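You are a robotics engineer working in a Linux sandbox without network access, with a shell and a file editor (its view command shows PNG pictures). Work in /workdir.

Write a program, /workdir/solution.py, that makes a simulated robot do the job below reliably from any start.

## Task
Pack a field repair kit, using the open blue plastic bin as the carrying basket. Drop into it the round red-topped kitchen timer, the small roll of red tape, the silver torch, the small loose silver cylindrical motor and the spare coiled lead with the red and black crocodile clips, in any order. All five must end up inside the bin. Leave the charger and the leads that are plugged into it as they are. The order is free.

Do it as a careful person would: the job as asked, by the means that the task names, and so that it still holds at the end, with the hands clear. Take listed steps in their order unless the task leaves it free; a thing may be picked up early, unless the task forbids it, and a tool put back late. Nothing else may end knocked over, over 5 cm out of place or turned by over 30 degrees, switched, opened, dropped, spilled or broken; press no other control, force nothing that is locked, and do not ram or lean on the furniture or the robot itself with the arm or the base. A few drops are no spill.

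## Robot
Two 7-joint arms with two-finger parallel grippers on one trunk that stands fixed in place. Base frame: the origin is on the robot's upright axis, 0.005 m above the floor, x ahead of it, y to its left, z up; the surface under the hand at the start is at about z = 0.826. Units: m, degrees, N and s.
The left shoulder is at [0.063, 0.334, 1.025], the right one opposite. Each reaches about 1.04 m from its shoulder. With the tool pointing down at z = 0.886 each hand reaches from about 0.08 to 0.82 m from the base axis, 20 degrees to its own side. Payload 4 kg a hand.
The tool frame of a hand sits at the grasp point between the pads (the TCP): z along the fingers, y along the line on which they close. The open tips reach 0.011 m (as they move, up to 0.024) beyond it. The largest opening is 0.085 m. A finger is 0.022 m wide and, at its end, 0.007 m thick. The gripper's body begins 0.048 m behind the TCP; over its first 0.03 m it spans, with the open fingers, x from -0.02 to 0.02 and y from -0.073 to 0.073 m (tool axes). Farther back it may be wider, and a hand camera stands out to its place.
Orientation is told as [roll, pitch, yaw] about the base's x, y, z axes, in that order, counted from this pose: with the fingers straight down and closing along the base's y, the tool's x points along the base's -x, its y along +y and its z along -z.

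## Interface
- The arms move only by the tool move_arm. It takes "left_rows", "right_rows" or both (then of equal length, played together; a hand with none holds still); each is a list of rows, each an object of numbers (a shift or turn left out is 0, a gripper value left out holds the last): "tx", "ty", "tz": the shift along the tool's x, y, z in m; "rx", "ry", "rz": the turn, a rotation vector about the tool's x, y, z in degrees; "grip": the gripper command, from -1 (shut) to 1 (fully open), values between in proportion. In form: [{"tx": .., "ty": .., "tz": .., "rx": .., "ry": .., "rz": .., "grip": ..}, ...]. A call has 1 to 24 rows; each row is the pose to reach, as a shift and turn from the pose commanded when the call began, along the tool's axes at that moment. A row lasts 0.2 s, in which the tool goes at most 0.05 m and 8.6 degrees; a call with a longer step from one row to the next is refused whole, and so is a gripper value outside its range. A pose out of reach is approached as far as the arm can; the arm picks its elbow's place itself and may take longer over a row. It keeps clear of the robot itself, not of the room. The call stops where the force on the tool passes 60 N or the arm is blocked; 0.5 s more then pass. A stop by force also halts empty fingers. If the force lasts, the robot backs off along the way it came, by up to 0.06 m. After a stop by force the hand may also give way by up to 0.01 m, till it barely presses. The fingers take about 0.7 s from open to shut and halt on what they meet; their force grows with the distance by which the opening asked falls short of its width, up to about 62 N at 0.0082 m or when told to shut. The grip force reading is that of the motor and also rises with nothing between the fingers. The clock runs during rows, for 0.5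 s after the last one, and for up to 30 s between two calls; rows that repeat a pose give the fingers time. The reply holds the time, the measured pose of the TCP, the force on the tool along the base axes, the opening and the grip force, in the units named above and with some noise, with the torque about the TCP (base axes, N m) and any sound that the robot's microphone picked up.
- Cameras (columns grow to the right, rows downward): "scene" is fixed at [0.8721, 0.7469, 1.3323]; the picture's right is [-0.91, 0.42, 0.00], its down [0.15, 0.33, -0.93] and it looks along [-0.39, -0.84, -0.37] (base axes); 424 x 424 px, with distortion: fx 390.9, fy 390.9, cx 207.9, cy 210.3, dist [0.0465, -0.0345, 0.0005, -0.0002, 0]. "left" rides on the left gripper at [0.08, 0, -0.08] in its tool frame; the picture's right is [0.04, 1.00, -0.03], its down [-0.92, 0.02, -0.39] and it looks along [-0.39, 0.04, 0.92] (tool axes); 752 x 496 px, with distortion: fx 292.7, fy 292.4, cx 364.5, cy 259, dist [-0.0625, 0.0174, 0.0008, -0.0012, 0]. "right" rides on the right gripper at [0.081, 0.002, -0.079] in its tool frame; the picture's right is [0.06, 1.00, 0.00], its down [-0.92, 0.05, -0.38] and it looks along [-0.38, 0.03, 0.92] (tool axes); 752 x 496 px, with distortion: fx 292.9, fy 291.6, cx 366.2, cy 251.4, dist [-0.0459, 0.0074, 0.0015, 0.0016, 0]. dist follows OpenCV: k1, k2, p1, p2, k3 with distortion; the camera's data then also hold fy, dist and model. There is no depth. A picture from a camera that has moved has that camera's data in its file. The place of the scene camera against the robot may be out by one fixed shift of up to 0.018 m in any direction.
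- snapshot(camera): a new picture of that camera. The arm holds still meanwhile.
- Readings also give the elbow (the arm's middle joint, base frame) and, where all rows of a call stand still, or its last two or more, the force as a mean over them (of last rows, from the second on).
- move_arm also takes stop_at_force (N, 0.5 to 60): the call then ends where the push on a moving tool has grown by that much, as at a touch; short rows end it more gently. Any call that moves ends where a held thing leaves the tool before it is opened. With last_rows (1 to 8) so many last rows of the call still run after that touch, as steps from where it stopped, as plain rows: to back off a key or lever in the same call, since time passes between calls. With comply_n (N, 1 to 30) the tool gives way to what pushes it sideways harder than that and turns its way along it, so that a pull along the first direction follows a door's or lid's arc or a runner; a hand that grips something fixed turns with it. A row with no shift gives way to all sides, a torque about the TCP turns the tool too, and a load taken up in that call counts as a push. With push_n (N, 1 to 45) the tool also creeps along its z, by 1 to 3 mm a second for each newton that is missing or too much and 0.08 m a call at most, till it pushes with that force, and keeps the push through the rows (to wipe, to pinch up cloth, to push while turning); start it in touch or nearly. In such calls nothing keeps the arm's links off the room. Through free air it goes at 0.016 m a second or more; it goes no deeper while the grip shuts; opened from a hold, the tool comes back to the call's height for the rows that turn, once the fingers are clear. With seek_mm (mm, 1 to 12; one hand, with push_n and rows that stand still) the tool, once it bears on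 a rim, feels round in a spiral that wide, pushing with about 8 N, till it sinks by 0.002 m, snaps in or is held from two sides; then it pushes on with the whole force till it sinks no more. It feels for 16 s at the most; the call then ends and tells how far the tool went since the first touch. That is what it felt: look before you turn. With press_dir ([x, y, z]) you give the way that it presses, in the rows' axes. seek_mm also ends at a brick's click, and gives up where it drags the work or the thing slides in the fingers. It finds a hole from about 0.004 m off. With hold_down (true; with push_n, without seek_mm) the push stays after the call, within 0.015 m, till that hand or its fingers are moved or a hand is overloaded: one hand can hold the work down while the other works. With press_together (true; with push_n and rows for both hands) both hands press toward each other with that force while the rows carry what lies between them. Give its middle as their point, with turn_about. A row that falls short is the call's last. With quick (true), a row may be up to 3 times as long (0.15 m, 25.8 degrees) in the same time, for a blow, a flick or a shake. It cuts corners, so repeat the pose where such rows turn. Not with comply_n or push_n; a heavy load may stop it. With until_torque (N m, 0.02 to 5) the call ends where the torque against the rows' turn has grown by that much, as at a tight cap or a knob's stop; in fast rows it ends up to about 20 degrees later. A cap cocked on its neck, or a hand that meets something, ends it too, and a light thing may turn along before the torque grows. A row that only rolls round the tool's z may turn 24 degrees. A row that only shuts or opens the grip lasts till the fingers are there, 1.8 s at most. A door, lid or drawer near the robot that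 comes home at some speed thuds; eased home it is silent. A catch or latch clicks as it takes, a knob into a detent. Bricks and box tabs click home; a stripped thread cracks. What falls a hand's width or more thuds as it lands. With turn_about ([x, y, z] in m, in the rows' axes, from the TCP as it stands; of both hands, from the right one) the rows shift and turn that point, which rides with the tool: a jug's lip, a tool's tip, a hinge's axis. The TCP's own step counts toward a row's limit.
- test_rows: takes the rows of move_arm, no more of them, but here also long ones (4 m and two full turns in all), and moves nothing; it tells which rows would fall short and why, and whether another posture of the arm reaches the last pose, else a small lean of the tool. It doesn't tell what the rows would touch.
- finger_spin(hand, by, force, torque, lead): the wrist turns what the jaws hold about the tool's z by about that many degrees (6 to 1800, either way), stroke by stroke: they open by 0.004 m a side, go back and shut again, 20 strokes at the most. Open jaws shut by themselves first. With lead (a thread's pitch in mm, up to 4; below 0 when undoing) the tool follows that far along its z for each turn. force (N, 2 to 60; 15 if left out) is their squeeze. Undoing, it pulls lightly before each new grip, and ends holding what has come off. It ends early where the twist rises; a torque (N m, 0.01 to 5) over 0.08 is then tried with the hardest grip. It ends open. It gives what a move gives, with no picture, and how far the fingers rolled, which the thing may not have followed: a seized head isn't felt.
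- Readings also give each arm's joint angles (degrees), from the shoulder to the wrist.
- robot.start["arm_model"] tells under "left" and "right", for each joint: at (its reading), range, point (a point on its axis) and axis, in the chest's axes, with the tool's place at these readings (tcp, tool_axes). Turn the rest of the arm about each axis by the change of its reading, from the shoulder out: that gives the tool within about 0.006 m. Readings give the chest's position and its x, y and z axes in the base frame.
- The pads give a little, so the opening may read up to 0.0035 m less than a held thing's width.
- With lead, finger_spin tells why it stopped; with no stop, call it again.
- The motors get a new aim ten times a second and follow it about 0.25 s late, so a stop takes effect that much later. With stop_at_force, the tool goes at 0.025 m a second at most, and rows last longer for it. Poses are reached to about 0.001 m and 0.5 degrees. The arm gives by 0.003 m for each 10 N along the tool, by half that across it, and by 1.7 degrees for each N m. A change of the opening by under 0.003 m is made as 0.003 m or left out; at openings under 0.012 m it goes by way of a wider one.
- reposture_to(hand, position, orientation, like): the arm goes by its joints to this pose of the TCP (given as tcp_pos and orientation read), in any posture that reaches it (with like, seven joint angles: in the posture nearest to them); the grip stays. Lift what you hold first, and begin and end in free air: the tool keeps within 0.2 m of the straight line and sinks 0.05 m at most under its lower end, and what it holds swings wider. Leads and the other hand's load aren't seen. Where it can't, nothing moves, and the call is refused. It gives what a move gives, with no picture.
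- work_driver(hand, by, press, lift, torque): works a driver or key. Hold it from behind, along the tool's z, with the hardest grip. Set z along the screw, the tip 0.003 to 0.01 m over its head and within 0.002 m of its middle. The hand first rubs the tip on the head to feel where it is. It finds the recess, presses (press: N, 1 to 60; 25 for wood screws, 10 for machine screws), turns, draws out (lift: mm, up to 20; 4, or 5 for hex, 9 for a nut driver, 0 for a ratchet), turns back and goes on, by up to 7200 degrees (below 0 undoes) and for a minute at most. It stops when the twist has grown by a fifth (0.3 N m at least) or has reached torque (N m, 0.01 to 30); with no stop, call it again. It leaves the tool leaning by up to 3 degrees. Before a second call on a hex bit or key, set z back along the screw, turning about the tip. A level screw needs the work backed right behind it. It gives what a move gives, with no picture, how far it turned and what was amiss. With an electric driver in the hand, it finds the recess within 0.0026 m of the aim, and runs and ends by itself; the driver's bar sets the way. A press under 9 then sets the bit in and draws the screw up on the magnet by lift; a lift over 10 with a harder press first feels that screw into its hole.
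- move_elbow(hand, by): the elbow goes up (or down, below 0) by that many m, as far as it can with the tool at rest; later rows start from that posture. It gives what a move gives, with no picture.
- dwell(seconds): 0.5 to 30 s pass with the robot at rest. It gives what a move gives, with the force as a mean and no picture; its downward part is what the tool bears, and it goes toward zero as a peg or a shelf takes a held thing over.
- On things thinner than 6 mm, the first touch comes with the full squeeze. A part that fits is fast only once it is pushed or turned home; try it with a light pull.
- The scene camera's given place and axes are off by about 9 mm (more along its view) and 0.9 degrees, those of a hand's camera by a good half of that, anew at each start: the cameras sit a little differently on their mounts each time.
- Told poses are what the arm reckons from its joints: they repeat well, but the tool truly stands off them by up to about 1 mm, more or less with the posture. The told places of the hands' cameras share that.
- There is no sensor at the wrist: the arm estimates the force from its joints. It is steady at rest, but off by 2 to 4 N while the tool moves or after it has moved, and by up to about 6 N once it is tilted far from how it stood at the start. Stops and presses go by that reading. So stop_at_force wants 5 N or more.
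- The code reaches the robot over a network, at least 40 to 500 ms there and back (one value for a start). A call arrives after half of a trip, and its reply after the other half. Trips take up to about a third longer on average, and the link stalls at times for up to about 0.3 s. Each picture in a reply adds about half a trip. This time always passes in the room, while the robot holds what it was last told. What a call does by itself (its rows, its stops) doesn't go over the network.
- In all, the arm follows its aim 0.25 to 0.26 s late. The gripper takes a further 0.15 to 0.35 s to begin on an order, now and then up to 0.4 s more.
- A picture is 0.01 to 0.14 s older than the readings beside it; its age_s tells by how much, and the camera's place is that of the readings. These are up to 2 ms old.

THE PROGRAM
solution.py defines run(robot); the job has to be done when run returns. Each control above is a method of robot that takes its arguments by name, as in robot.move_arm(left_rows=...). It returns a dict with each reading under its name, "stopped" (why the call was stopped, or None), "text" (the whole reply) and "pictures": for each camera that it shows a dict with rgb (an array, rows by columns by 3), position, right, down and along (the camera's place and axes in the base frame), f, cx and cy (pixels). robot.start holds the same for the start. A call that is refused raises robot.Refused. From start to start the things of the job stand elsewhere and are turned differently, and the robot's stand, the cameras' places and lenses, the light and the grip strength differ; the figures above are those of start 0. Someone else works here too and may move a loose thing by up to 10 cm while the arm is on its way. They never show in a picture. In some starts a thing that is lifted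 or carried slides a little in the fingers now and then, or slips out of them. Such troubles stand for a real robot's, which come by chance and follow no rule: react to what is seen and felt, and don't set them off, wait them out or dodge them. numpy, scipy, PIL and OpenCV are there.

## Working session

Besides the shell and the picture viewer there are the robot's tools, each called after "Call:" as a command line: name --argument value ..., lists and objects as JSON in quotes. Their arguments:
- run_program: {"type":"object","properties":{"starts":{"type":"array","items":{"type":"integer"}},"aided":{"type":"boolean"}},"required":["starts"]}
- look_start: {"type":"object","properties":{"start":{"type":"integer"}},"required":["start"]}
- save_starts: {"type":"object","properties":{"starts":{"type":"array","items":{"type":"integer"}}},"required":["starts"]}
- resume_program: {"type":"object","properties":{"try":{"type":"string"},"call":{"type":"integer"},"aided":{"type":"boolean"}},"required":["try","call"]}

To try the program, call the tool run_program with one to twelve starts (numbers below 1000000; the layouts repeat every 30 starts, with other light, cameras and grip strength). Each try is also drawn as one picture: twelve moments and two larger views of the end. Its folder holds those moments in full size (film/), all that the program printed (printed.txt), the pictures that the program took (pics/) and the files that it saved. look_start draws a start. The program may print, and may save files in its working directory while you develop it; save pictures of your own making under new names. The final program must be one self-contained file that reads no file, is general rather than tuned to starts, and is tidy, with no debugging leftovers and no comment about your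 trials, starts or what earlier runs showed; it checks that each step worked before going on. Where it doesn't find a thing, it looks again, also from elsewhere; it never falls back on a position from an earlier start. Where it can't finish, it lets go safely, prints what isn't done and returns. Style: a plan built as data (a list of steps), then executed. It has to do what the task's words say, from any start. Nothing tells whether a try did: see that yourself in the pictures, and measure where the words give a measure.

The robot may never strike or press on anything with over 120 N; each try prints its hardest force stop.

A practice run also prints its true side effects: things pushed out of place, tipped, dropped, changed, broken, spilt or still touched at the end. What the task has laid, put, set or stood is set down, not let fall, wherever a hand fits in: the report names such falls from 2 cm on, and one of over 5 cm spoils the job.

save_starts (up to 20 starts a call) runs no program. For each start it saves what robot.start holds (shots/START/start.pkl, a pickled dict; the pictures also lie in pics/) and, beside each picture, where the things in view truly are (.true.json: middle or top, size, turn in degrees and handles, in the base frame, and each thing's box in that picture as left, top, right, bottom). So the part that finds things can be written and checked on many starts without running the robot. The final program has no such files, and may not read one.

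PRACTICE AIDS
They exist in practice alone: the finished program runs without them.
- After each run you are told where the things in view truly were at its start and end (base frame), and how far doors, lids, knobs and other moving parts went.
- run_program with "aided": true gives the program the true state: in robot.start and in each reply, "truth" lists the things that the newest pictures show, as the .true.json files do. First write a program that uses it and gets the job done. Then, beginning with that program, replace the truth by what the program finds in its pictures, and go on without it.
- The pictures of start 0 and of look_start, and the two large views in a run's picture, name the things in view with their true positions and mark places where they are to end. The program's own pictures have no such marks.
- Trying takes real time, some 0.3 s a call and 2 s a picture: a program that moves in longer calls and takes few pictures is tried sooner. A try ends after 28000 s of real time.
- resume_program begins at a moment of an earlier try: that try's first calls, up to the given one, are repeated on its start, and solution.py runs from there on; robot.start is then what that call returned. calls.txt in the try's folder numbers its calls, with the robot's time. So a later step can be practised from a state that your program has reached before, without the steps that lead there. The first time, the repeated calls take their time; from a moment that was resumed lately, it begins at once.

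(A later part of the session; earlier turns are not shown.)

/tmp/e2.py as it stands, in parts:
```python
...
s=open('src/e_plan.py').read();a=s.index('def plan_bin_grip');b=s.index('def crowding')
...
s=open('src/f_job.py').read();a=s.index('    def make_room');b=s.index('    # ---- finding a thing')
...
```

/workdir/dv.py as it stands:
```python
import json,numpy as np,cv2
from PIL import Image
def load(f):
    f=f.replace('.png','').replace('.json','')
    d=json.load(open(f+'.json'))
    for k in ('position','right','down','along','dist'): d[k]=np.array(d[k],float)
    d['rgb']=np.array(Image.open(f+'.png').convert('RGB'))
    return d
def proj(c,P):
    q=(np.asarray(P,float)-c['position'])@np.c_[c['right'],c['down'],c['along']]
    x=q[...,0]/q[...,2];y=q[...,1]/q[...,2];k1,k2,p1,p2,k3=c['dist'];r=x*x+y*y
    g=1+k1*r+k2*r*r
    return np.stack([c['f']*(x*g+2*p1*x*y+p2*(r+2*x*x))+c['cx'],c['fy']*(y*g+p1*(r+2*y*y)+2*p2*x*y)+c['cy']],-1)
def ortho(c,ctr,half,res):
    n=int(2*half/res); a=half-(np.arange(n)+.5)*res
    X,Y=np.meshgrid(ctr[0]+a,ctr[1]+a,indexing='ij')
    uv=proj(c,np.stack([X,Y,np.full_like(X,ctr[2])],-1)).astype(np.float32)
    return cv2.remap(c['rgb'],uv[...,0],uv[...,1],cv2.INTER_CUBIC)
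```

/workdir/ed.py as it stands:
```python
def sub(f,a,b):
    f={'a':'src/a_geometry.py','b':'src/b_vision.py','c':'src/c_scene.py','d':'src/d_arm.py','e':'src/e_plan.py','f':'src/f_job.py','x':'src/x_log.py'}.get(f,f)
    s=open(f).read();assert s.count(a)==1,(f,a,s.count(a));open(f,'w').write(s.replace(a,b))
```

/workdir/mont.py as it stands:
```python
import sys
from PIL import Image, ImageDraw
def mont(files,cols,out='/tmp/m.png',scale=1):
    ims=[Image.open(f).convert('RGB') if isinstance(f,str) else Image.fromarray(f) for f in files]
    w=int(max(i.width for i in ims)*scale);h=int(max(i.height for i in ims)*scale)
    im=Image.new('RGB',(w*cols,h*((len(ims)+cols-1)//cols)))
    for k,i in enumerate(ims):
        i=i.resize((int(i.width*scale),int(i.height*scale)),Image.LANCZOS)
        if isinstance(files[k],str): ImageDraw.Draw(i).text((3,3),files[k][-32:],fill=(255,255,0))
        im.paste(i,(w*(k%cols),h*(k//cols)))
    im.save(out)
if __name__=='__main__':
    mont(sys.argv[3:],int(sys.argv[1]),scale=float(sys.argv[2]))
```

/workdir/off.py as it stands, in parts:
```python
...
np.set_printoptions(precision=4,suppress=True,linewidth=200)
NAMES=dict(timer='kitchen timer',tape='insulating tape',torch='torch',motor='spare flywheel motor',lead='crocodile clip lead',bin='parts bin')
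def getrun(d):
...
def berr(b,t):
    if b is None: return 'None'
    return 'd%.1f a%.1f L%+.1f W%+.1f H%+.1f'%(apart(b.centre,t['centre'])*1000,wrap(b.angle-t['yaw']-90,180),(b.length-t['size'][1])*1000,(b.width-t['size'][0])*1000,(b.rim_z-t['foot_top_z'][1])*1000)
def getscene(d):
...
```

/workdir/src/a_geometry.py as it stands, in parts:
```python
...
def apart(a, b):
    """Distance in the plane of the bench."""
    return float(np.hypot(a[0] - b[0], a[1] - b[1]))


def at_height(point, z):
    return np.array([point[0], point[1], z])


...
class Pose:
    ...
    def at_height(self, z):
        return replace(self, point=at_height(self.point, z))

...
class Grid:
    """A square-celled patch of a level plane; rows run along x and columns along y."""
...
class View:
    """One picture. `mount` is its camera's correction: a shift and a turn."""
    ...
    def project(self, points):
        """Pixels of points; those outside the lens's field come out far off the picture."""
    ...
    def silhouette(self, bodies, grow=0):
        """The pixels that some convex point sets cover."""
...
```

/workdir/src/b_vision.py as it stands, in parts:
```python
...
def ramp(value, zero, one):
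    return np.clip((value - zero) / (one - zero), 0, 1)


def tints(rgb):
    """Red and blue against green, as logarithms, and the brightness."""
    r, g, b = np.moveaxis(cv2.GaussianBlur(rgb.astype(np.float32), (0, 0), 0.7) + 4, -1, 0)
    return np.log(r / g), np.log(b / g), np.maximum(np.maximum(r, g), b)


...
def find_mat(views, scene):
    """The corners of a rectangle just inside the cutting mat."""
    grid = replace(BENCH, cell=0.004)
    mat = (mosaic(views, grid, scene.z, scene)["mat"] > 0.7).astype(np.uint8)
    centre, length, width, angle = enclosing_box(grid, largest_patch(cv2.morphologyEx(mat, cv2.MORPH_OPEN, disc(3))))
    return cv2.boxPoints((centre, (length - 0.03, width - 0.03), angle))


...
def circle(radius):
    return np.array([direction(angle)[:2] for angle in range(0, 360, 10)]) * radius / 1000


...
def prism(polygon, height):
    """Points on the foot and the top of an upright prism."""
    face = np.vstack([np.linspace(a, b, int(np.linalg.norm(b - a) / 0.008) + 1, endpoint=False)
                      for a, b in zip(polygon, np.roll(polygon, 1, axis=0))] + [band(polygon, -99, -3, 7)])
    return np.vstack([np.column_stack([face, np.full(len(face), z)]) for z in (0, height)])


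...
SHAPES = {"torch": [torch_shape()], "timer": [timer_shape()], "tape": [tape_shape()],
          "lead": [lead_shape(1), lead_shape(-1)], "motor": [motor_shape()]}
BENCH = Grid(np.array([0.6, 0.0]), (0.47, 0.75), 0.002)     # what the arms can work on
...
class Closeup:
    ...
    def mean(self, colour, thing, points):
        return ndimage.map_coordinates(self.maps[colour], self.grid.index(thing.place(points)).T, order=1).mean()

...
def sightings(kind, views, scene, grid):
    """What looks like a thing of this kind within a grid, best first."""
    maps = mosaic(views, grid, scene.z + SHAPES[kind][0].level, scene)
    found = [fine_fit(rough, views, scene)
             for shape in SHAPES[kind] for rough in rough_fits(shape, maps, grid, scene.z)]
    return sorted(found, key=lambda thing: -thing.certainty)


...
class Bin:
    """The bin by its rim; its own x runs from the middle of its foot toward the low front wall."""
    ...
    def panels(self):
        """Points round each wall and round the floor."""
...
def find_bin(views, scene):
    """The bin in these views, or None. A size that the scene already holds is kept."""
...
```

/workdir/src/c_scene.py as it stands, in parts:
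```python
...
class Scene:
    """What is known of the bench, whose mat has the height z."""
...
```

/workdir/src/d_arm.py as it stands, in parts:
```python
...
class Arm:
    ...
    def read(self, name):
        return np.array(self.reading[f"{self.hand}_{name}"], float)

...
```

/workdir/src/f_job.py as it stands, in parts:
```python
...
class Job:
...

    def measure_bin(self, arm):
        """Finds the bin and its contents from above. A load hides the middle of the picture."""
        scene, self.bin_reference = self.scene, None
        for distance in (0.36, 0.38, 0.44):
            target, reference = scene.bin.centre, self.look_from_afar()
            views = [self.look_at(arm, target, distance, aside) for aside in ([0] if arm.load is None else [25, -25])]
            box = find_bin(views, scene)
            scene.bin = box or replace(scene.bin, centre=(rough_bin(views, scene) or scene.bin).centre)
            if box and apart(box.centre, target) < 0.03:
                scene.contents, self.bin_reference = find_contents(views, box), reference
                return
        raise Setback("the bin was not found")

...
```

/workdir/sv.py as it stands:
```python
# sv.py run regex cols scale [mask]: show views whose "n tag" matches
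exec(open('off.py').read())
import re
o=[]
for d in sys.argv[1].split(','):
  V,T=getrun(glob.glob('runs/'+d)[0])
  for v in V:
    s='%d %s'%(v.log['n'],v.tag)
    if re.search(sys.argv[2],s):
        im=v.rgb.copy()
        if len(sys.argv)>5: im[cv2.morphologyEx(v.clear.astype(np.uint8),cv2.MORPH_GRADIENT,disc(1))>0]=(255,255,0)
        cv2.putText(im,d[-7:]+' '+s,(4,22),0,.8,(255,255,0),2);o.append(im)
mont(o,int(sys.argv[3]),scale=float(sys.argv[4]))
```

```bash
cd /workdir && python ev.py 021; cat > t25.py <<'EOF'
# last confirm view and the end picture of each run
exec(open('off.py').read())
o=[]
for d in sorted(sum((glob.glob('runs/'+a+'*') for a in sys.argv[1].split(',')),[])):
    V,T=getrun(d);v=[v for v in V if 'measure_bin' in v.tag][-1]
    c=np.round(v.project(np.array(T['parts bin']['centre']))).astype(int);x=np.clip(c[0]-190,0,752-380);y=np.clip(c[1]-190,0,496-380)
    im=v.rgb[y:y+380,x:x+380].copy();cv2.putText(im,d[5:]+' %d'%v.log['n'],(4,22),0,.8,(255,255,0),2);o.append(im)
mont(o,4,scale=float(sys.argv[2]) if len(sys.argv)>2 else 1)
EOF
python t25.py 021
```

```text
021_start36 to z28 t72 ti z23 t0 ta z15 t0 le z32 t11 mo z37 t90 | dz 0.8,-0.3 | J [ 61  70  57 120  37 107 108] stops 3 shift 0 sweeps 3
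     torch False 0.81 0.21 seen 1.00 bench 0.77
021_start37 to z65 t30 ti z22 t0 ta z14 t0 le z11 t159 mo z14 t90 | dz 0.1,-0.2 | J [ 55  71  76 110  57 104 113] stops 0 shift 0 sweeps 4
     torch False 0.83 0.30 seen 1.00 bench 0.57
     lead False 0.86 0.00 seen 0.49 bench 0.00
     motor False 0.91 0.36 seen 1.00 bench 0.05
021_start39 to z26 t72 ti z22 t0 ta z14 t0 le z34 t138 mo z20 t90 | dz 0.7,0.7 | J [ 66  68  70 133  36 107 123] stops 0 shift 0 sweeps 2
021_start42 to z25 t36 ti z22 t0 ta z14 t0 le z38 t15 mo z12 t0 | dz -0.3,0.0 | J [ 50  78  82 126  42 109 154] stops 0 shift 0 sweeps 2
     torch False 0.85 0.15 seen 1.00 bench 0.90
```

View /tmp/m.png

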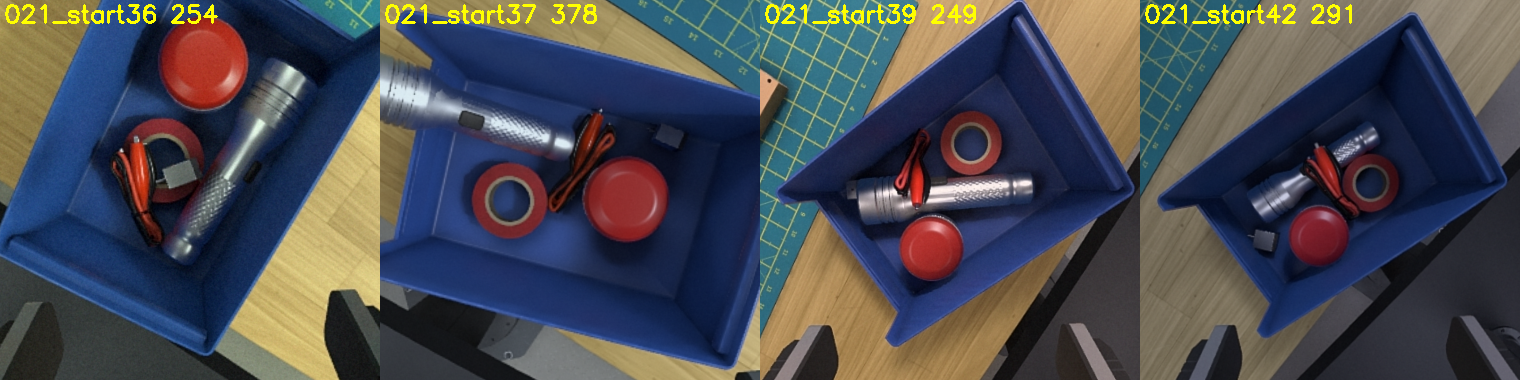

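```bash
cd /workdir && grep -n "sightings lead\|strays lead\|~ croc" runs/021_start37/log.txt | cut -c1-170; grep -h "sightings lead" runs/01[4-9]*/log.txt runs/02*/log.txt | sed -E 's/.*lead \([^f]*f([0-9.]+)\).*/\1/' | sort | uniq -c | awk '{printf "%s×%s ", $1,$2}'; python sv.py 021_start37 'lead:look_at<examine' 3 0.66
```

```text
58:    # sightings lead ([0.84, -0.15] a44 s1.06 f0.67) ([0.836, -0.149] a44 s1.03 f0.55) ([0.663, 0.271] a103 s0.80 f0.51)
310:    # sightings lead ([0.843, -0.15] a44 s1.01 f0.68) ([0.836, -0.151] a44 s1.03 f0.53) ([0.913, -0.033] a159 s0.87 f0.46)
354:    # sightings lead ([0.84, -0.15] a44 s1.05 f0.66) ([0.835, -0.15] a44 s1.03 f0.56) ([0.663, 0.271] a103 s0.80 f0.51)
359:    # sightings lead ([0.843, -0.15] a44 s1.01 f0.68) ([0.836, -0.151] a44 s1.03 f0.54) ([0.913, -0.032] a159 s0.88 f0.46)
366:    # sightings lead ([0.843, -0.15] a44 s1.01 f0.68) ([0.836, -0.151] a44 s1.03 f0.54) ([0.913, -0.033] a158 s0.87 f0.47)
410:    # sightings lead ([0.84, -0.149] a43 s1.06 f0.67) ([0.85, -0.636] a-87 s1.17 f0.59) ([0.836, -0.148] a44 s1.04 f0.56)
415:    # sightings lead ([0.842, -0.15] a44 s1.01 f0.69) ([0.836, -0.151] a44 s1.04 f0.55) ([0.904, -0.029] a158 s1.02 f0.45)
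420:    # sightings lead ([0.855, -0.629] a87 s0.86 f0.50) ([0.854, -0.634] a-110 s0.85 f0.49)
425:    # sightings lead ([0.843, -0.15] a44 s1.01 f0.69) ([0.836, -0.151] a44 s1.03 f0.54) ([0.904, -0.029] a159 s1.02 f0.47)
432:    # sightings lead ([0.842, -0.149] a44 s1.01 f0.69) ([0.836, -0.151] a44 s1.03 f0.54) ([0.913, -0.032] a159 s0.86 f0.47)
446:        ~ crocodile clip lead [0.871, -0.12, 0.871] yaw-96.0 tilt2
451:        ~ crocodile clip lead [0.565, -0.137, 1.0] yaw-103.0 tilt6
454:        ~ crocodile clip lead [0.555, -0.101, 0.843] yaw59.0 tilt6
470:    # strays lead ([0.561, -0.103] a23 s1.00 f0.85)
471:    # sightings lead ([0.554, -0.101] a-162 s0.99 f0.81) ([0.555, -0.104] a-163 s1.00 f0.67) ([0.263, 0.085] a-98 s0.95 f0.39)
478:    # strays lead ([0.559, -0.101] a14 s1.00 f0.87)
479:    # sightings lead ([0.555, -0.1] a-162 s0.99 f0.86) ([0.558, -0.103] a-163 s0.96 f0.71) ([0.737, -0.042] a-93 s0.82 f0.29)
488:    # strays lead ([0.558, -0.098] a24 s1.00 f0.88)
489:    # sightings lead ([0.555, -0.1] a-162 s0.99 f0.86) ([0.558, -0.103] a-162 s0.96 f0.70) ([0.737, -0.042] a-95 s0.85 f0.26)
509:    # strays lead ([0.558, -0.099] a23 s1.00 f0.88)
510:    # sightings lead ([0.555, -0.101] a-162 s0.99 f0.86) ([0.558, -0.103] a-163 s0.96 f0.71) ([0.738, -0.038] a71 s0.80 f0.31)
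520:        ~ crocodile clip lead [0.555, -0.101, 0.869] yaw59.0 tilt6
525:        ~ crocodile clip lead [0.463, -0.073, 0.997] yaw-179.0 tilt6
527:        ~ crocodile clip lead [0.437, -0.086, 0.996] yaw-125.0 tilt6
531:        ~ crocodile clip lead [0.439, -0.086, 0.889] yaw-125.0 tilt6
535:        ~ crocodile clip lead [0.442, -0.098, 0.85] yaw155.0 tilt124
589:        ~ crocodile clip lead [0.442, -0.098, 0.845] yaw139.0 tilt159
650:    # sightings lead ([0.663, 0.271] a103 s0.80 f0.51) ([0.844, -0.602] a-31 s1.01 f0.51) ([0.66, 0.271] a96 s0.80 f0.50)
3×# 1×0.20 2×0.34 1×0.36 4×0.37 1×0.40 1×0.41 1×0.42 5×0.43 5×0.44 2×0.45 10×0.46 4×0.47 7×0.48 8×0.49 12×0.50 21×0.51 17×0.52 4×0.53 2×0.54 11×0.55 1×0.57 4×0.58 3×0.59 3×0.60 3×0.62 1×0.63 2×0.64 1×0.65 9×0.66 3×0.67 16×0.68 7×0.69 3×0.70 2×0.73 3×0.74 1×0.75 5×0.76 3×0.77 3×0.78 3×0.79 2×0.80 9×0.81 6×0.82 2×0.83 7×0.84 11×0.85 14×0.86 10×0.87 9×0.88 1×0.90 
```

View /tmp/m.png

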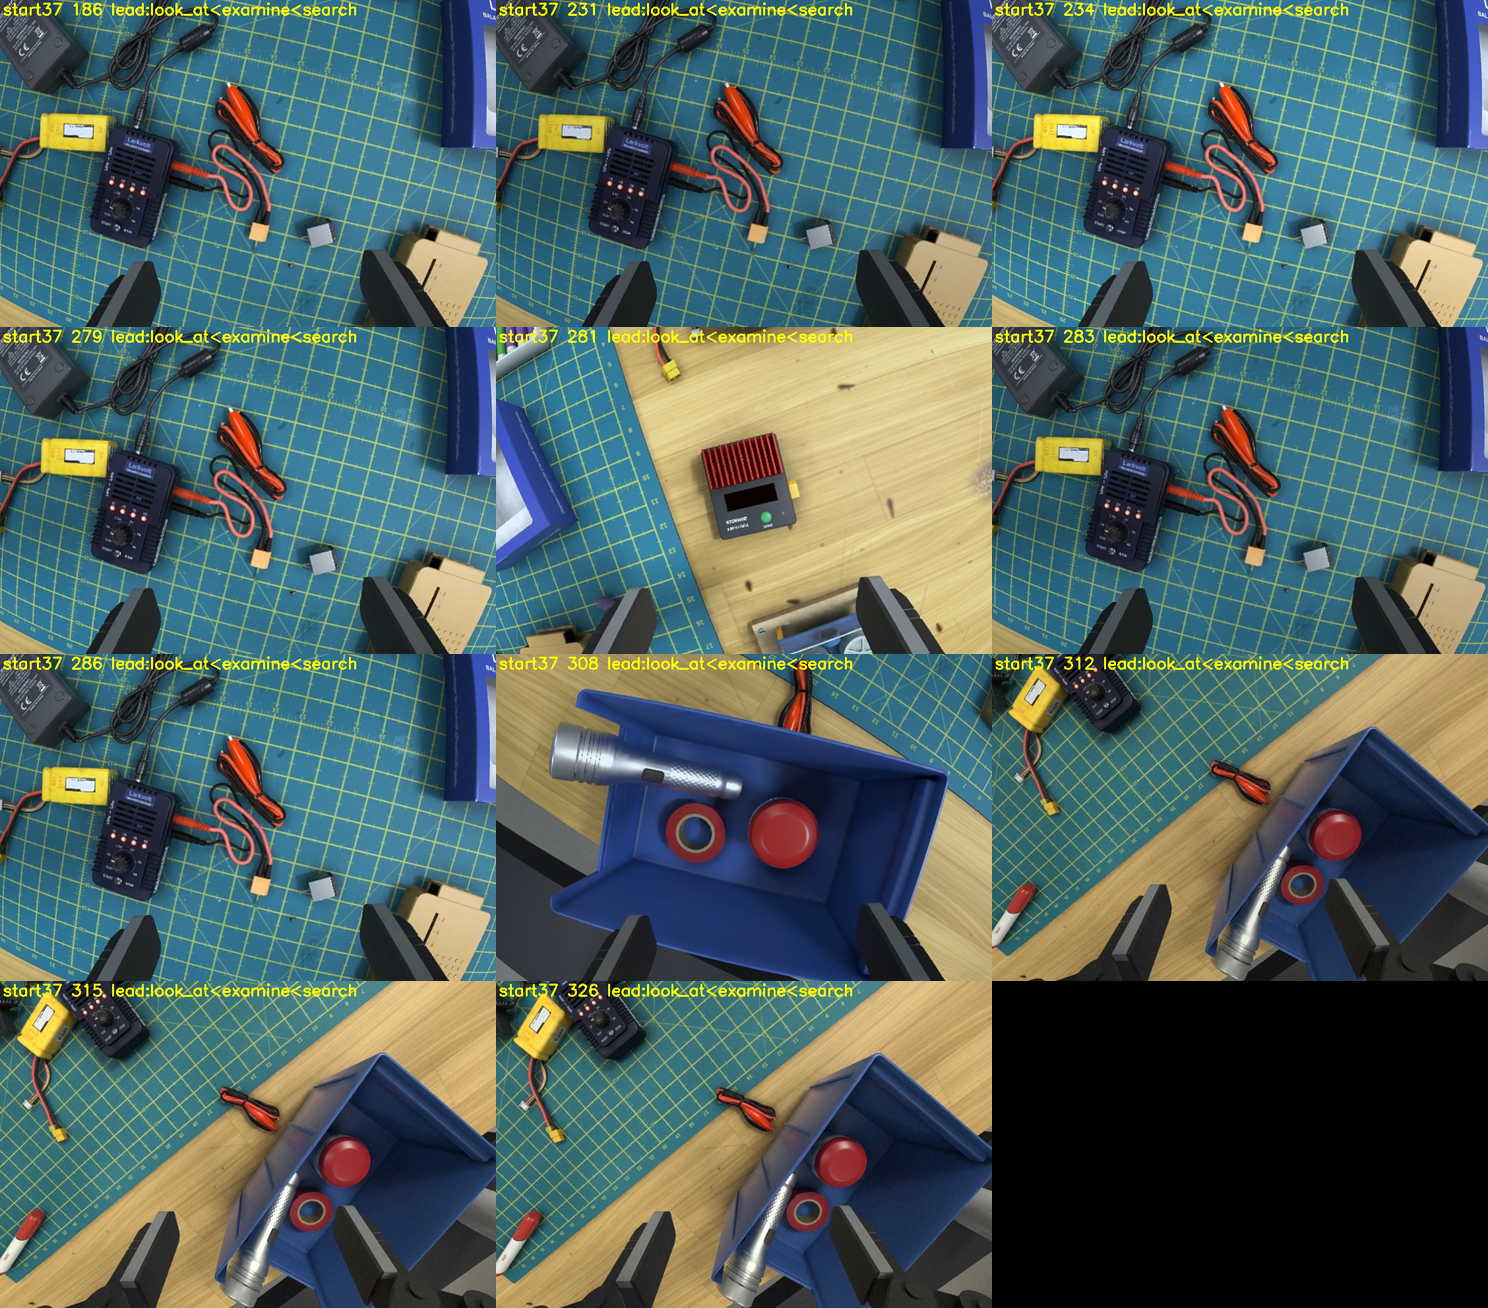

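```bash
cd /workdir && cat dv.py | head -20; ls shots; cat > t26.py <<'EOF'
exec(open('off.py').read())
def cls(v):
    c=v.colours;pal=dict(red=(255,0,0),blue=(0,0,255),mat=(0,160,0),wood=(200,160,60),grey=(220,220,220),dark=(120,0,120))
    return np.clip(sum(c[k][...,None]/255*np.array(p) for k,p in pal.items()),0,255).astype(np.uint8)
if __name__=='__main__':
    V,T=getrun('runs/021_start37');o=[]
    for v in V:
        if v.log['n'] in (186,308):
            o+=[v.rgb,cls(v)]
            r,b,l=tints(v.rgb);print(np.percentile(r[50:150,480:640],[5,25,50,75]),np.percentile(b[50:150,480:640],[25,50,75,95]))
    mont(o,2,scale=.7)
EOF
python t26.py
```

```text
import json,numpy as np,cv2
from PIL import Image
def load(f):
    f=f.replace('.png','').replace('.json','')
    d=json.load(open(f+'.json'))
    for k in ('position','right','down','along','dist'): d[k]=np.array(d[k],float)
    d['rgb']=np.array(Image.open(f+'.png').convert('RGB'))
    return d
def proj(c,P):
    q=(np.asarray(P,float)-c['position'])@np.c_[c['right'],c['down'],c['along']]
    x=q[...,0]/q[...,2];y=q[...,1]/q[...,2];k1,k2,p1,p2,k3=c['dist'];r=x*x+y*y
    g=1+k1*r+k2*r*r
    return np.stack([c['f']*(x*g+2*p1*x*y+p2*(r+2*x*x))+c['cx'],c['fy']*(y*g+p1*(r+2*y*y)+2*p2*x*y)+c['cy']],-1)
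def ortho(c,ctr,half,res):
    n=int(2*half/res); a=half-(np.arange(n)+.5)*res
    X,Y=np.meshgrid(ctr[0]+a,ctr[1]+a,indexing='ij')
    uv=proj(c,np.stack([X,Y,np.full_like(X,ctr[2])],-1)).astype(np.float32)
    return cv2.remap(c['rgb'],uv[...,0],uv[...,1],cv2.INTER_CUBIC)
0
1
10
11
12
13
14
15
16
17
18
19
2
3
30
31
32
33
34
35
36
37
38
39
4
40
41
42
43
44
45
46
47
48
49
5
6
7
8
9
[-0.825  -0.7922 -0.7527 -0.5742] [0.0426 0.2049 0.22   0.2286]
[-0.7743 -0.7398 -0.5539  0.0278] [-0.2437  0.1757  0.2152  0.6185]
```

View /tmp/m.png

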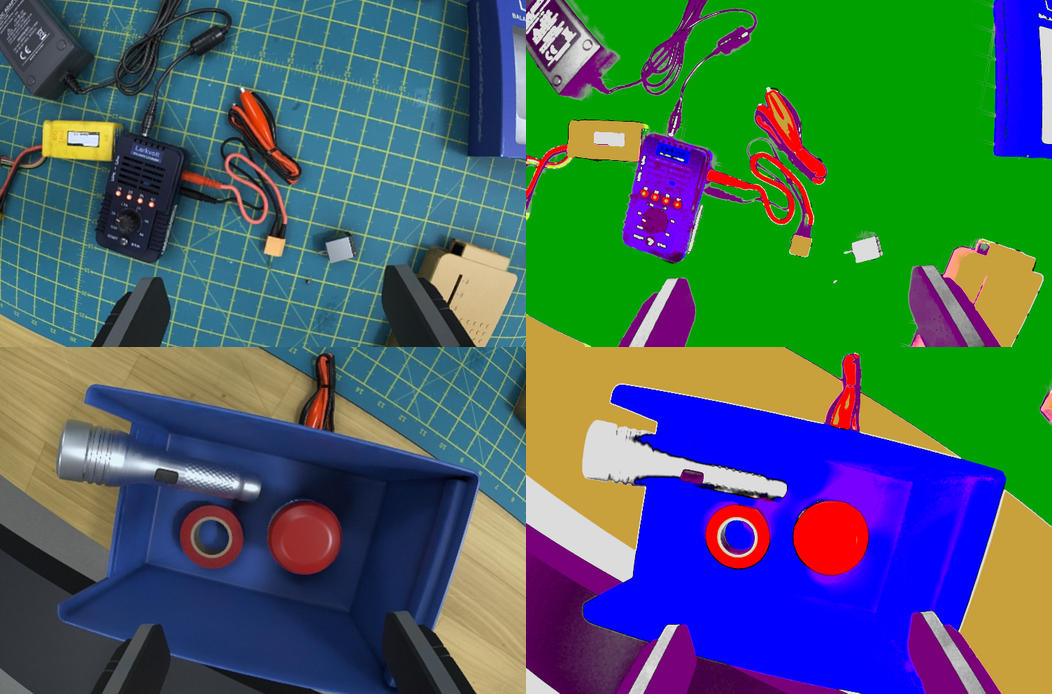

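```bash
cd /workdir && grep -l "scene.pkl','wb'" *.py; cat > t27.py <<'EOF'
# fits of true things and best decoys, in sweeps and close-ups
exec(open('off.py').read())
from multiprocessing import Pool
cv2.setNumThreads(1)
def one(d):
    V,T=getrun(d);S=[v for v in V if 'survey' in v.tag][-22:];T0=S[-1].T
    import re
    z=np.mean([float(z) for z in re.findall(r'calibrate (\S+)',open(d+'/log.txt').read())[-2:]])
    sc=Scene(z);sc.bin=find_bin(S,sc);sc.mat_corners=find_mat(S,sc);o='%-12s'%d[5:]
    for k in SHAPES:
        f=sightings(k,S,sc,BENCH);c=T0[NAMES[k]]['centre']
        a=max([t.fit for t in f if apart(t.centre,c)<.025],default=0);b=max([t.fit for t in f if apart(t.centre,c)>.04],default=0)
        v=next((v for v in V if v.tag.startswith(k+':look_at<examine')),None);e=0
        if v and NAMES[k] in v.seen:
            c=np.array(v.seen[NAMES[k]]['centre']);e=max([t.fit for t in sightings(k,[v],sc,Grid(c,(.1,.1),.002)) if apart(t.centre,c)<.025],default=0)
        o+=' | %s %2d %2d (%2d)'%(k[:2],100*e,100*a,100*b)
    return o
D={}
for d in sorted(sum((glob.glob('runs/'+a+'*') for a in sys.argv[1].split(',')),[])): D[int(d.split('start')[1])]=d
with Pool(os.cpu_count()) as p: print('\n'.join(p.map(one,[D[k] for k in sorted(D)],1)))
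EOF
nproc; time python t27.py 012,014,015,016,017,021 > /tmp/before.txt; PYTHONPATH=. python - <<'EOF'
from ed import sub
sub('b','ramp(red - 0.85 * np.abs(blue), 0.14, 0.3)','ramp(red - 0.85 * np.abs(np.maximum(blue, -0.7)), 0.14, 0.3)')
EOF
python t27.py 012,014,015,016,017,021 > /tmp/after.txt; cat /tmp/after.txt; diff /tmp/before.txt /tmp/after.txt | grep '<'
```

```text
t16.py
2
Still running in the background as job /tmp/bash_jobs.1000/ea7b1c875b42 (pid 6310).
real	5m3.266s
user	9m21.823s
sys	0m32.438s
```

```bash
cd /workdir && paste <(cat /tmp/after.txt) <(cut -d'|' -f3-5 /tmp/before.txt)
```

```text
016_start2   | to 80 76 (64) | ti 97 93 (64) | ta 95 78 ( 0) | le 85 65 (51) | mo 90 80 (64)	 ti 97 93 (64) | ta 95 78 ( 0) | le 85 65 (51) 
012_start3   | to 82 80 (57) | ti 97 93 (62) | ta 95 87 ( 0) | le 87 69 (53) | mo 88 77 (64)	 ti 97 93 (62) | ta 95 87 ( 0) | le 87 69 (53) 
017_start4   | to 85 77 (61) | ti 97 92 (61) | ta 95 79 ( 0) | le 77 68 (58) | mo 88 78 (61)	 ti 97 92 (59) | ta 95 79 ( 0) | le 77 68 (58) 
017_start5   | to 81 78 (53) | ti 97 92 (65) | ta 95 77 ( 0) | le 84 68 (50) | mo 87 82 (64)	 ti 97 92 (65) | ta 95 77 ( 0) | le 81 68 (50) 
017_start6   | to 81 77 (47) | ti 97 94 (66) | ta 96 90 ( 0) | le 82 74 (55) | mo 87 82 (60)	 ti 97 94 (66) | ta 96 90 ( 0) | le 82 74 (55) 
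014_start7   | to 83 77 (55) | ti 97 95 (69) | ta 96 90 ( 0) | le 84 66 (51) | mo 88 76 (63)	 ti 97 95 (69) | ta 96 90 ( 0) | le 84 66 (50) 
012_start8   | to 77 70 (64) | ti 96 93 (63) | ta 95 85 ( 0) | le 83 66 (49) | mo 86 73 (58)	 ti 96 93 (63) | ta 95 85 ( 0) | le 83 66 (49) 
012_start9   | to 84 81 (64) | ti 97 94 (61) | ta 96 91 ( 0) | le 84 78 (52) | mo 90 81 (59)	 ti 97 94 (61) | ta 96 91 ( 0) | le 84 78 (52) 
014_start10  | to 80 73 (62) | ti 97 93 (66) | ta 96 82 ( 0) | le 85 68 (53) | mo 90 80 (60)	 ti 97 93 (66) | ta 96 82 ( 0) | le 85 68 (53) 
014_start11  | to 79 74 (62) | ti 97 92 (53) | ta 95 88 ( 0) | le 87 69 (52) | mo 91 81 (59)	 ti 97 92 (53) | ta 95 88 ( 0) | le 87 69 (52) 
014_start12  | to 81 81 (55) | ti 97 92 (60) | ta 96 91 ( 0) | le 84 67 (56) | mo 89 83 (61)	 ti 97 92 (60) | ta 96 91 ( 0) | le 84 67 (56) 
014_start13  | to 79 73 (63) | ti 97 93 (67) | ta 95 83 ( 0) | le 85 68 (48) | mo 91 76 (63)	 ti 97 93 (67) | ta 95 83 ( 0) | le 85 68 (48) 
014_start14  | to 81 74 (64) | ti 97 95 (62) | ta 95 89 ( 0) | le 83 66 (52) | mo 88 77 (62)	 ti 97 95 (62) | ta 95 89 ( 0) | le 83 66 (52) 
015_start15  | to 84 79 (52) | ti 97 94 (58) | ta 95 89 ( 0) | le 84 64 (52) | mo 88 79 (61)	 ti 97 94 (58) | ta 95 89 ( 0) | le 84 64 (52) 
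015_start16  | to 81 78 (64) | ti 96 94 (67) | ta 95 87 ( 0) | le 83 65 (51) | mo 89 78 (63)	 ti 96 94 (67) | ta 95 87 ( 0) | le 83 65 (51) 
015_start17  | to 82 75 (62) | ti 97 93 (63) | ta 95 82 ( 0) | le 87 69 (50) | mo 88 75 (60)	 ti 97 93 (63) | ta 95 82 ( 0) | le 87 69 (50) 
015_start18  | to 80 71 (60) | ti 97 92 (61) | ta 95 80 ( 0) | le 85 67 (54) | mo 88 78 (61)	 ti 97 92 (61) | ta 95 80 ( 0) | le 85 67 (54) 
015_start19  | to 83 78 (61) | ti 97 94 (58) | ta 95 87 ( 0) | le 83 67 (51) | mo 88 77 (59)	 ti 97 94 (58) | ta 95 87 ( 0) | le 83 67 (51) 
015_start34  | to 85 80 (65) | ti 96 93 (60) | ta 95 80 ( 0) | le 76 62 (57) | mo 87 77 (62)	 ti 96 93 (60) | ta 95 80 ( 0) | le 76 62 (57) 
016_start35  | to 82 77 (53) | ti 97 92 (62) | ta 96 79 ( 0) | le 85 69 (50) | mo 87 77 (64)	 ti 97 92 (62) | ta 96 79 ( 0) | le 85 69 (50) 
021_start36  | to 81 77 (55) | ti 97 93 (61) | ta 97 93 ( 0) | le 83 76 (53) | mo 91 84 (60)	 ti 97 93 (62) | ta 97 93 ( 0) | le 82 76 (54) 
021_start37  | to 83 79 (53) | ti 97 94 (61) | ta 96 90 ( 0) | le 85 78 (50) | mo 90 79 (64)	 ti 97 94 (61) | ta 96 90 ( 0) | le 68 67 (50) 
021_start39  | to 82 80 (63) | ti 97 93 (65) | ta 95 89 ( 0) | le 84 65 (52) | mo 89 78 (59)	 ti 97 93 (65) | ta 95 89 ( 0) | le 84 65 (52) 
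015_start40  | to 75 73 (62) | ti 97 93 (62) | ta 96 84 ( 0) | le 86 68 (51) | mo 90 80 (60)	 ti 97 93 (62) | ta 96 84 ( 0) | le 86 67 (51) 
021_start42  | to 85 81 (59) | ti 97 93 (62) | ta 96 91 ( 0) | le 83 68 (56) | mo 86 82 (60)	 ti 97 93 (62) | ta 96 91 ( 0) | le 83 68 (56) 
015_start43  | to 79 74 (59) | ti 97 93 (64) | ta 94 73 ( 0) | le 73 64 (48) | mo 88 76 (61)	 ti 97 93 (64) | ta 94 73 ( 0) | le 73 64 (48) 
```

Call:
save_starts --starts '[60,61,62,63,64,65,66,67,68,69,70,71,72,73,74,75,76,77,78,79]'

```text
shots/60: start.pkl, pics/000_scene.true.json, pics/000_right.true.json, pics/000_left.true.json
shots/61: start.pkl, pics/000_scene.true.json, pics/000_right.true.json, pics/000_left.true.json
shots/62: start.pkl, pics/000_scene.true.json, pics/000_right.true.json, pics/000_left.true.json
shots/63: start.pkl, pics/000_scene.true.json, pics/000_right.true.json, pics/000_left.true.json
shots/64: start.pkl, pics/000_scene.true.json, pics/000_right.true.json, pics/000_left.true.json
shots/65: start.pkl, pics/000_scene.true.json, pics/000_right.true.json, pics/000_left.true.json
shots/66: start.pkl, pics/000_scene.true.json, pics/000_right.true.json, pics/000_left.true.json
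shots/67: start.pkl, pics/000_scene.true.json, pics/000_right.true.json, pics/000_left.true.json
shots/68: start.pkl, pics/000_scene.true.json, pics/000_right.true.json, pics/000_left.true.json
shots/69: start.pkl, pics/000_scene.true.json, pics/000_right.true.json, pics/000_left.true.json
shots/70: start.pkl, pics/000_scene.true.json, pics/000_right.true.json, pics/000_left.true.json
shots/71: start.pkl, pics/000_scene.true.json, pics/000_right.true.json, pics/000_left.true.json
shots/72: start.pkl, pics/000_scene.true.json, pics/000_right.true.json, pics/000_left.true.json
shots/73: start.pkl, pics/000_scene.true.json, pics/000_right.true.json, pics/000_left.true.json
shots/74: start.pkl, pics/000_scene.true.json, pics/000_right.true.json, pics/000_left.true.json
shots/75: start.pkl, pics/000_scene.true.json, pics/000_right.true.json, pics/000_left.true.json
shots/76: start.pkl, pics/000_scene.true.json, pics/000_right.true.json, pics/000_left.true.json
shots/77: start.pkl, pics/000_scene.true.json, pics/000_right.true.json, pics/000_left.true.json
shots/78: start.pkl, pics/000_scene.true.json, pics/000_right.true.json, pics/000_left.true.json
shots/79: start.pkl, pics/000_scene.true.json, pics/000_right.true.json, pics/000_left.true.json
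```

Call:
save_starts --starts '[90,91,92,93,94,95,96,97,98,99,100,101,102,103,104,105,106,107,108,109]'

```text
shots/90: start.pkl, pics/000_scene.true.json, pics/000_right.true.json, pics/000_left.true.json
shots/91: start.pkl, pics/000_scene.true.json, pics/000_right.true.json, pics/000_left.true.json
shots/92: start.pkl, pics/000_scene.true.json, pics/000_right.true.json, pics/000_left.true.json
shots/93: start.pkl, pics/000_scene.true.json, pics/000_right.true.json, pics/000_left.true.json
shots/94: start.pkl, pics/000_scene.true.json, pics/000_right.true.json, pics/000_left.true.json
shots/95: start.pkl, pics/000_scene.true.json, pics/000_right.true.json, pics/000_left.true.json
shots/96: start.pkl, pics/000_scene.true.json, pics/000_right.true.json, pics/000_left.true.json
shots/97: start.pkl, pics/000_scene.true.json, pics/000_right.true.json, pics/000_left.true.json
shots/98: start.pkl, pics/000_scene.true.json, pics/000_right.true.json, pics/000_left.true.json
shots/99: start.pkl, pics/000_scene.true.json, pics/000_right.true.json, pics/000_left.true.json
shots/100: start.pkl, pics/000_scene.true.json, pics/000_right.true.json, pics/000_left.true.json
shots/101: start.pkl, pics/000_scene.true.json, pics/000_right.true.json, pics/000_left.true.json
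shots/102: start.pkl, pics/000_scene.true.json, pics/000_right.true.json, pics/000_left.true.json
shots/103: start.pkl, pics/000_scene.true.json, pics/000_right.true.json, pics/000_left.true.json
shots/104: start.pkl, pics/000_scene.true.json, pics/000_right.true.json, pics/000_left.true.json
shots/105: start.pkl, pics/000_scene.true.json, pics/000_right.true.json, pics/000_left.true.json
shots/106: start.pkl, pics/000_scene.true.json, pics/000_right.true.json, pics/000_left.true.json
shots/107: start.pkl, pics/000_scene.true.json, pics/000_right.true.json, pics/000_left.true.json
shots/108: start.pkl, pics/000_scene.true.json, pics/000_right.true.json, pics/000_left.true.json
shots/109: start.pkl, pics/000_scene.true.json, pics/000_right.true.json, pics/000_left.true.json
```

Call:
save_starts --starts '[120,121,122,123,124,125,126,127,128,129,130,131,132,133,134,135,136,137,138,139]'

```text
shots/120: start.pkl, pics/000_scene.true.json, pics/000_right.true.json, pics/000_left.true.json
shots/121: start.pkl, pics/000_scene.true.json, pics/000_right.true.json, pics/000_left.true.json
shots/122: start.pkl, pics/000_scene.true.json, pics/000_right.true.json, pics/000_left.true.json
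shots/123: start.pkl, pics/000_scene.true.json, pics/000_right.true.json, pics/000_left.true.json
shots/124: start.pkl, pics/000_scene.true.json, pics/000_right.true.json, pics/000_left.true.json
shots/125: start.pkl, pics/000_scene.true.json, pics/000_right.true.json, pics/000_left.true.json
shots/126: start.pkl, pics/000_scene.true.json, pics/000_right.true.json, pics/000_left.true.json
shots/127: start.pkl, pics/000_scene.true.json, pics/000_right.true.json, pics/000_left.true.json
shots/128: start.pkl, pics/000_scene.true.json, pics/000_right.true.json, pics/000_left.true.json
shots/129: start.pkl, pics/000_scene.true.json, pics/000_right.true.json, pics/000_left.true.json
shots/130: start.pkl, pics/000_scene.true.json, pics/000_right.true.json, pics/000_left.true.json
shots/131: start.pkl, pics/000_scene.true.json, pics/000_right.true.json, pics/000_left.true.json
shots/132: start.pkl, pics/000_scene.true.json, pics/000_right.true.json, pics/000_left.true.json
shots/133: start.pkl, pics/000_scene.true.json, pics/000_right.true.json, pics/000_left.true.json
shots/134: start.pkl, pics/000_scene.true.json, pics/000_right.true.json, pics/000_left.true.json
shots/135: start.pkl, pics/000_scene.true.json, pics/000_right.true.json, pics/000_left.true.json
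shots/136: start.pkl, pics/000_scene.true.json, pics/000_right.true.json, pics/000_left.true.json
shots/137: start.pkl, pics/000_scene.true.json, pics/000_right.true.json, pics/000_left.true.json
shots/138: start.pkl, pics/000_scene.true.json, pics/000_right.true.json, pics/000_left.true.json
shots/139: start.pkl, pics/000_scene.true.json, pics/000_right.true.json, pics/000_left.true.json
```

```bash
cd /workdir && ls shots/60 shots/60/pics; python -c "
import json
for c in ('left','right','scene'):
    d=json.load(open('shots/60/pics/000_%s.true.json'%c));print(type(d), [t['name'] for t in d] if isinstance(d,list) else d.keys())
print(d[0] if isinstance(d,list) else '')"
```

```text
shots/60:
pics
start.pkl

shots/60/pics:
000_left.json
000_left.png
000_left.true.json
000_right.json
000_right.png
000_right.true.json
000_scene.json
000_scene.png
000_scene.true.json
<class 'dict'> dict_keys(['time_s', 'things'])
<class 'dict'> dict_keys(['time_s', 'things'])
<class 'dict'> dict_keys(['time_s', 'things'])
```

```bash
cd /workdir && python -c "
import json;print(json.load(open('shots/60/pics/000_left.true.json'))['things'][0])"; cat > t28.py <<'EOF'
exec(open('off.py').read())
R={}
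for s in sorted(map(int,os.listdir('shots'))):
  for cam in ('left','right','scene'):
    f='shots/%d/pics/000_%s'%(s,cam);v=View(load(f),np.zeros(6));T={t['name']:t for t in json.load(open(f+'.true.json'))['things']}
    r,b,l=tints(v.rgb);c=v.colours
    def put(k,m,name):
        if m.sum()>15: R.setdefault(('S ' if cam=='scene' else '')+k,[]).append((s,cam[0],np.median(r[m]),np.median(b[m]),np.median(l[m]),c[name][m].mean()/255))
    put('mat',ndimage.binary_erosion((r<-.2)&(b>-.3)&(b<.42)&(b<-.6*r),iterations=1),'mat')
    put('wood',ndimage.binary_erosion((r>0)&(r<.4)&(b<-.08)&(b>-.9)&(l>70),iterations=4),'wood')
    if 'parts bin' in T:
        t=T['parts bin'];bx=Bin(at_height(t['centre'],t['foot_top_z'][0]),t['yaw']+90,t['size'][1]-.02,t['size'][0]-.02,t['size'][2]-.01)
        put('bin',v.silhouette(bx.panels())&(b>.2),'blue')
    if cam=='scene': continue
    for k in ('timer','tape','lead'):
        if NAMES[k] in T:
            t=T[NAMES[k]];P=prism(circle(32),t['size'][2])+at_height(t['centre'],t['foot_top_z'][0])
            put(k,ndimage.binary_erosion(v.silhouette([P])&(r>.45)&(l>60)),'red')
for k,L in R.items():
    print(k,len(L))
    for j,n in ((2,'red'),(3,'blue'),(4,'light'),(5,'map')):
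        S=sorted(L,key=lambda x:x[j]);f=lambda x:'%.2f@%d%s'%(x[j],x[0],x[1])
        print('   ',n,*map(f,S[:3]),'... %.2f ...'%S[len(S)//2][j],*(map(f,S[-3:]) if j<5 else []))
EOF
python t28.py
```

```text
{'name': 'crocodile clip lead', 'centre': [0.864, -0.097, 0.836], 'size': [0.08, 0.076, 0.017], 'yaw': -96.0, 'tilt': 0, 'foot_top_z': [0.827, 0.844], 'box': [255, 391, 292, 420]}
mat 200
    red -0.85@36r -0.83@73r -0.83@136r ... -0.61 ... -0.46@47r -0.45@95r -0.44@1r
    blue -0.21@98r -0.12@72l -0.09@71r ... 0.03 ... 0.15@37r 0.15@48l 0.15@40r
    light 97.06@127l 99.83@3r 103.17@6r ... 125.43 ... 150.90@30r 153.30@4r 155.55@94r
    map 0.97@62l 0.99@73r 0.99@67r ... 1.00 ...
wood 200
    red 0.01@62l 0.01@127l 0.02@73l ... 0.17 ... 0.29@128r 0.29@95r 0.30@132r
    blue -0.57@68l -0.56@5l -0.54@47l ... -0.29 ... -0.11@97r -0.11@48l -0.10@32l
    light 120.07@127l 130.96@48l 135.33@42l ... 187.78 ... 255.75@30r 256.67@137r 256.75@14r
    map 0.70@32l 0.77@6l 0.79@72l ... 1.00 ...
bin 200
    red -0.63@60l -0.63@136l -0.61@136r ... -0.36 ... -0.14@132r -0.11@32l -0.09@122l
    blue 0.33@98r 0.39@129l 0.44@92l ... 0.60 ... 0.75@95l 0.75@125l 0.76@33l
    light 68.61@69l 69.08@18l 69.86@16l ... 102.12 ... 146.49@41r 147.80@103r 148.11@11r
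    map 0.39@98r 0.61@129l 0.62@2l ... 0.93 ...
timer 196
    red 0.79@131l 0.82@79l 0.86@38l ... 1.13 ... 1.38@105l 1.38@5l 1.40@13r
    blue -0.38@11r -0.37@60r -0.37@36r ... -0.03 ... 0.26@46l 0.31@90l 0.34@63r
    light 122.30@63l 129.61@48l 131.70@127l ... 177.85 ... 221.84@108r 225.25@68r 226.59@14r
    map 1.00@0l 1.00@0r 1.00@1l ... 1.00 ...
lead 190
    red 0.57@34l 0.63@63l 0.65@72l ... 0.93 ... 1.08@78r 1.12@13r 1.15@48r
    blue -0.54@133r -0.52@31l -0.51@129l ... -0.17 ... 0.07@63r 0.08@90l 0.11@13r
    light 104.25@63l 106.95@4l 107.61@33r ... 156.96 ... 196.71@137l 196.90@15l 200.53@129l
    map 0.92@30r 0.95@41r 0.95@14r ... 1.00 ...
S mat 100
    red -0.83@67s -0.79@109s -0.79@60s ... -0.53 ... -0.33@131s -0.33@19s -0.31@41s
    blue -0.10@47s -0.10@128s -0.06@91s ... 0.03 ... 0.12@121s 0.13@75s 0.14@96s
    light 96.35@32s 101.55@124s 101.80@128s ... 125.89 ... 154.49@42s 156.31@30s 161.30@135s
    map 0.97@41s 0.98@131s 0.98@139s ... 1.00 ...
S wood 100
    red 0.04@129s 0.05@3s 0.05@136s ... 0.17 ... 0.31@123s 0.31@128s 0.35@125s
    blue -0.53@47s -0.53@39s -0.53@137s ... -0.29 ... -0.13@32s -0.12@103s -0.10@74s
    light 131.81@48s 135.28@32s 135.91@138s ... 182.75 ... 237.94@41s 238.03@6s 251.49@30s
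    map 0.82@74s 0.83@19s 0.84@128s ... 1.00 ...
S bin 100
    red -0.53@121s -0.51@97s -0.49@129s ... -0.29 ... -0.10@92s -0.03@41s -0.00@131s
    blue 0.31@10s 0.36@138s 0.36@44s ... 0.50 ... 0.66@32s 0.73@132s 0.74@121s
    light 59.24@124s 61.32@131s 61.66@10s ... 93.69 ... 149.25@96s 151.07@30s 154.08@137s
    map 0.30@10s 0.52@131s 0.54@138s ... 0.91 ...
tape 178
    red 0.52@124l 0.58@64l 0.58@108l ... 0.82 ... 1.04@12r 1.06@97r 1.07@42r
    blue -0.33@19r -0.31@73r -0.25@131l ... -0.02 ... 0.16@92l 0.19@63r 0.22@36l
    light 77.95@121l 88.46@129l 90.87@122l ... 171.60 ... 217.90@4r 220.12@48r 234.28@68r
    map 0.95@132r 0.98@43r 0.98@9r ... 1.00 ...
```

```bash
cd /workdir && cat > t29.py <<'EOF'
__name__='x';exec(open('t26.py').read())
o=[]
for a in sys.argv[1].split(','):
    v=View(load('shots/%s/pics/000_%s'%(a[:-1],dict(l='left',r='right',s='scene')[a[-1]])),np.zeros(6))
    im=v.rgb.copy();cv2.putText(im,a,(4,42),0,1.5,(255,255,0),3);o+=[im,cls(v)]
mont(o,4,scale=.5)
EOF
python t29.py 98r,129l,32l,62l,2l,6l,127l,30r
```

```text
(no output)
```

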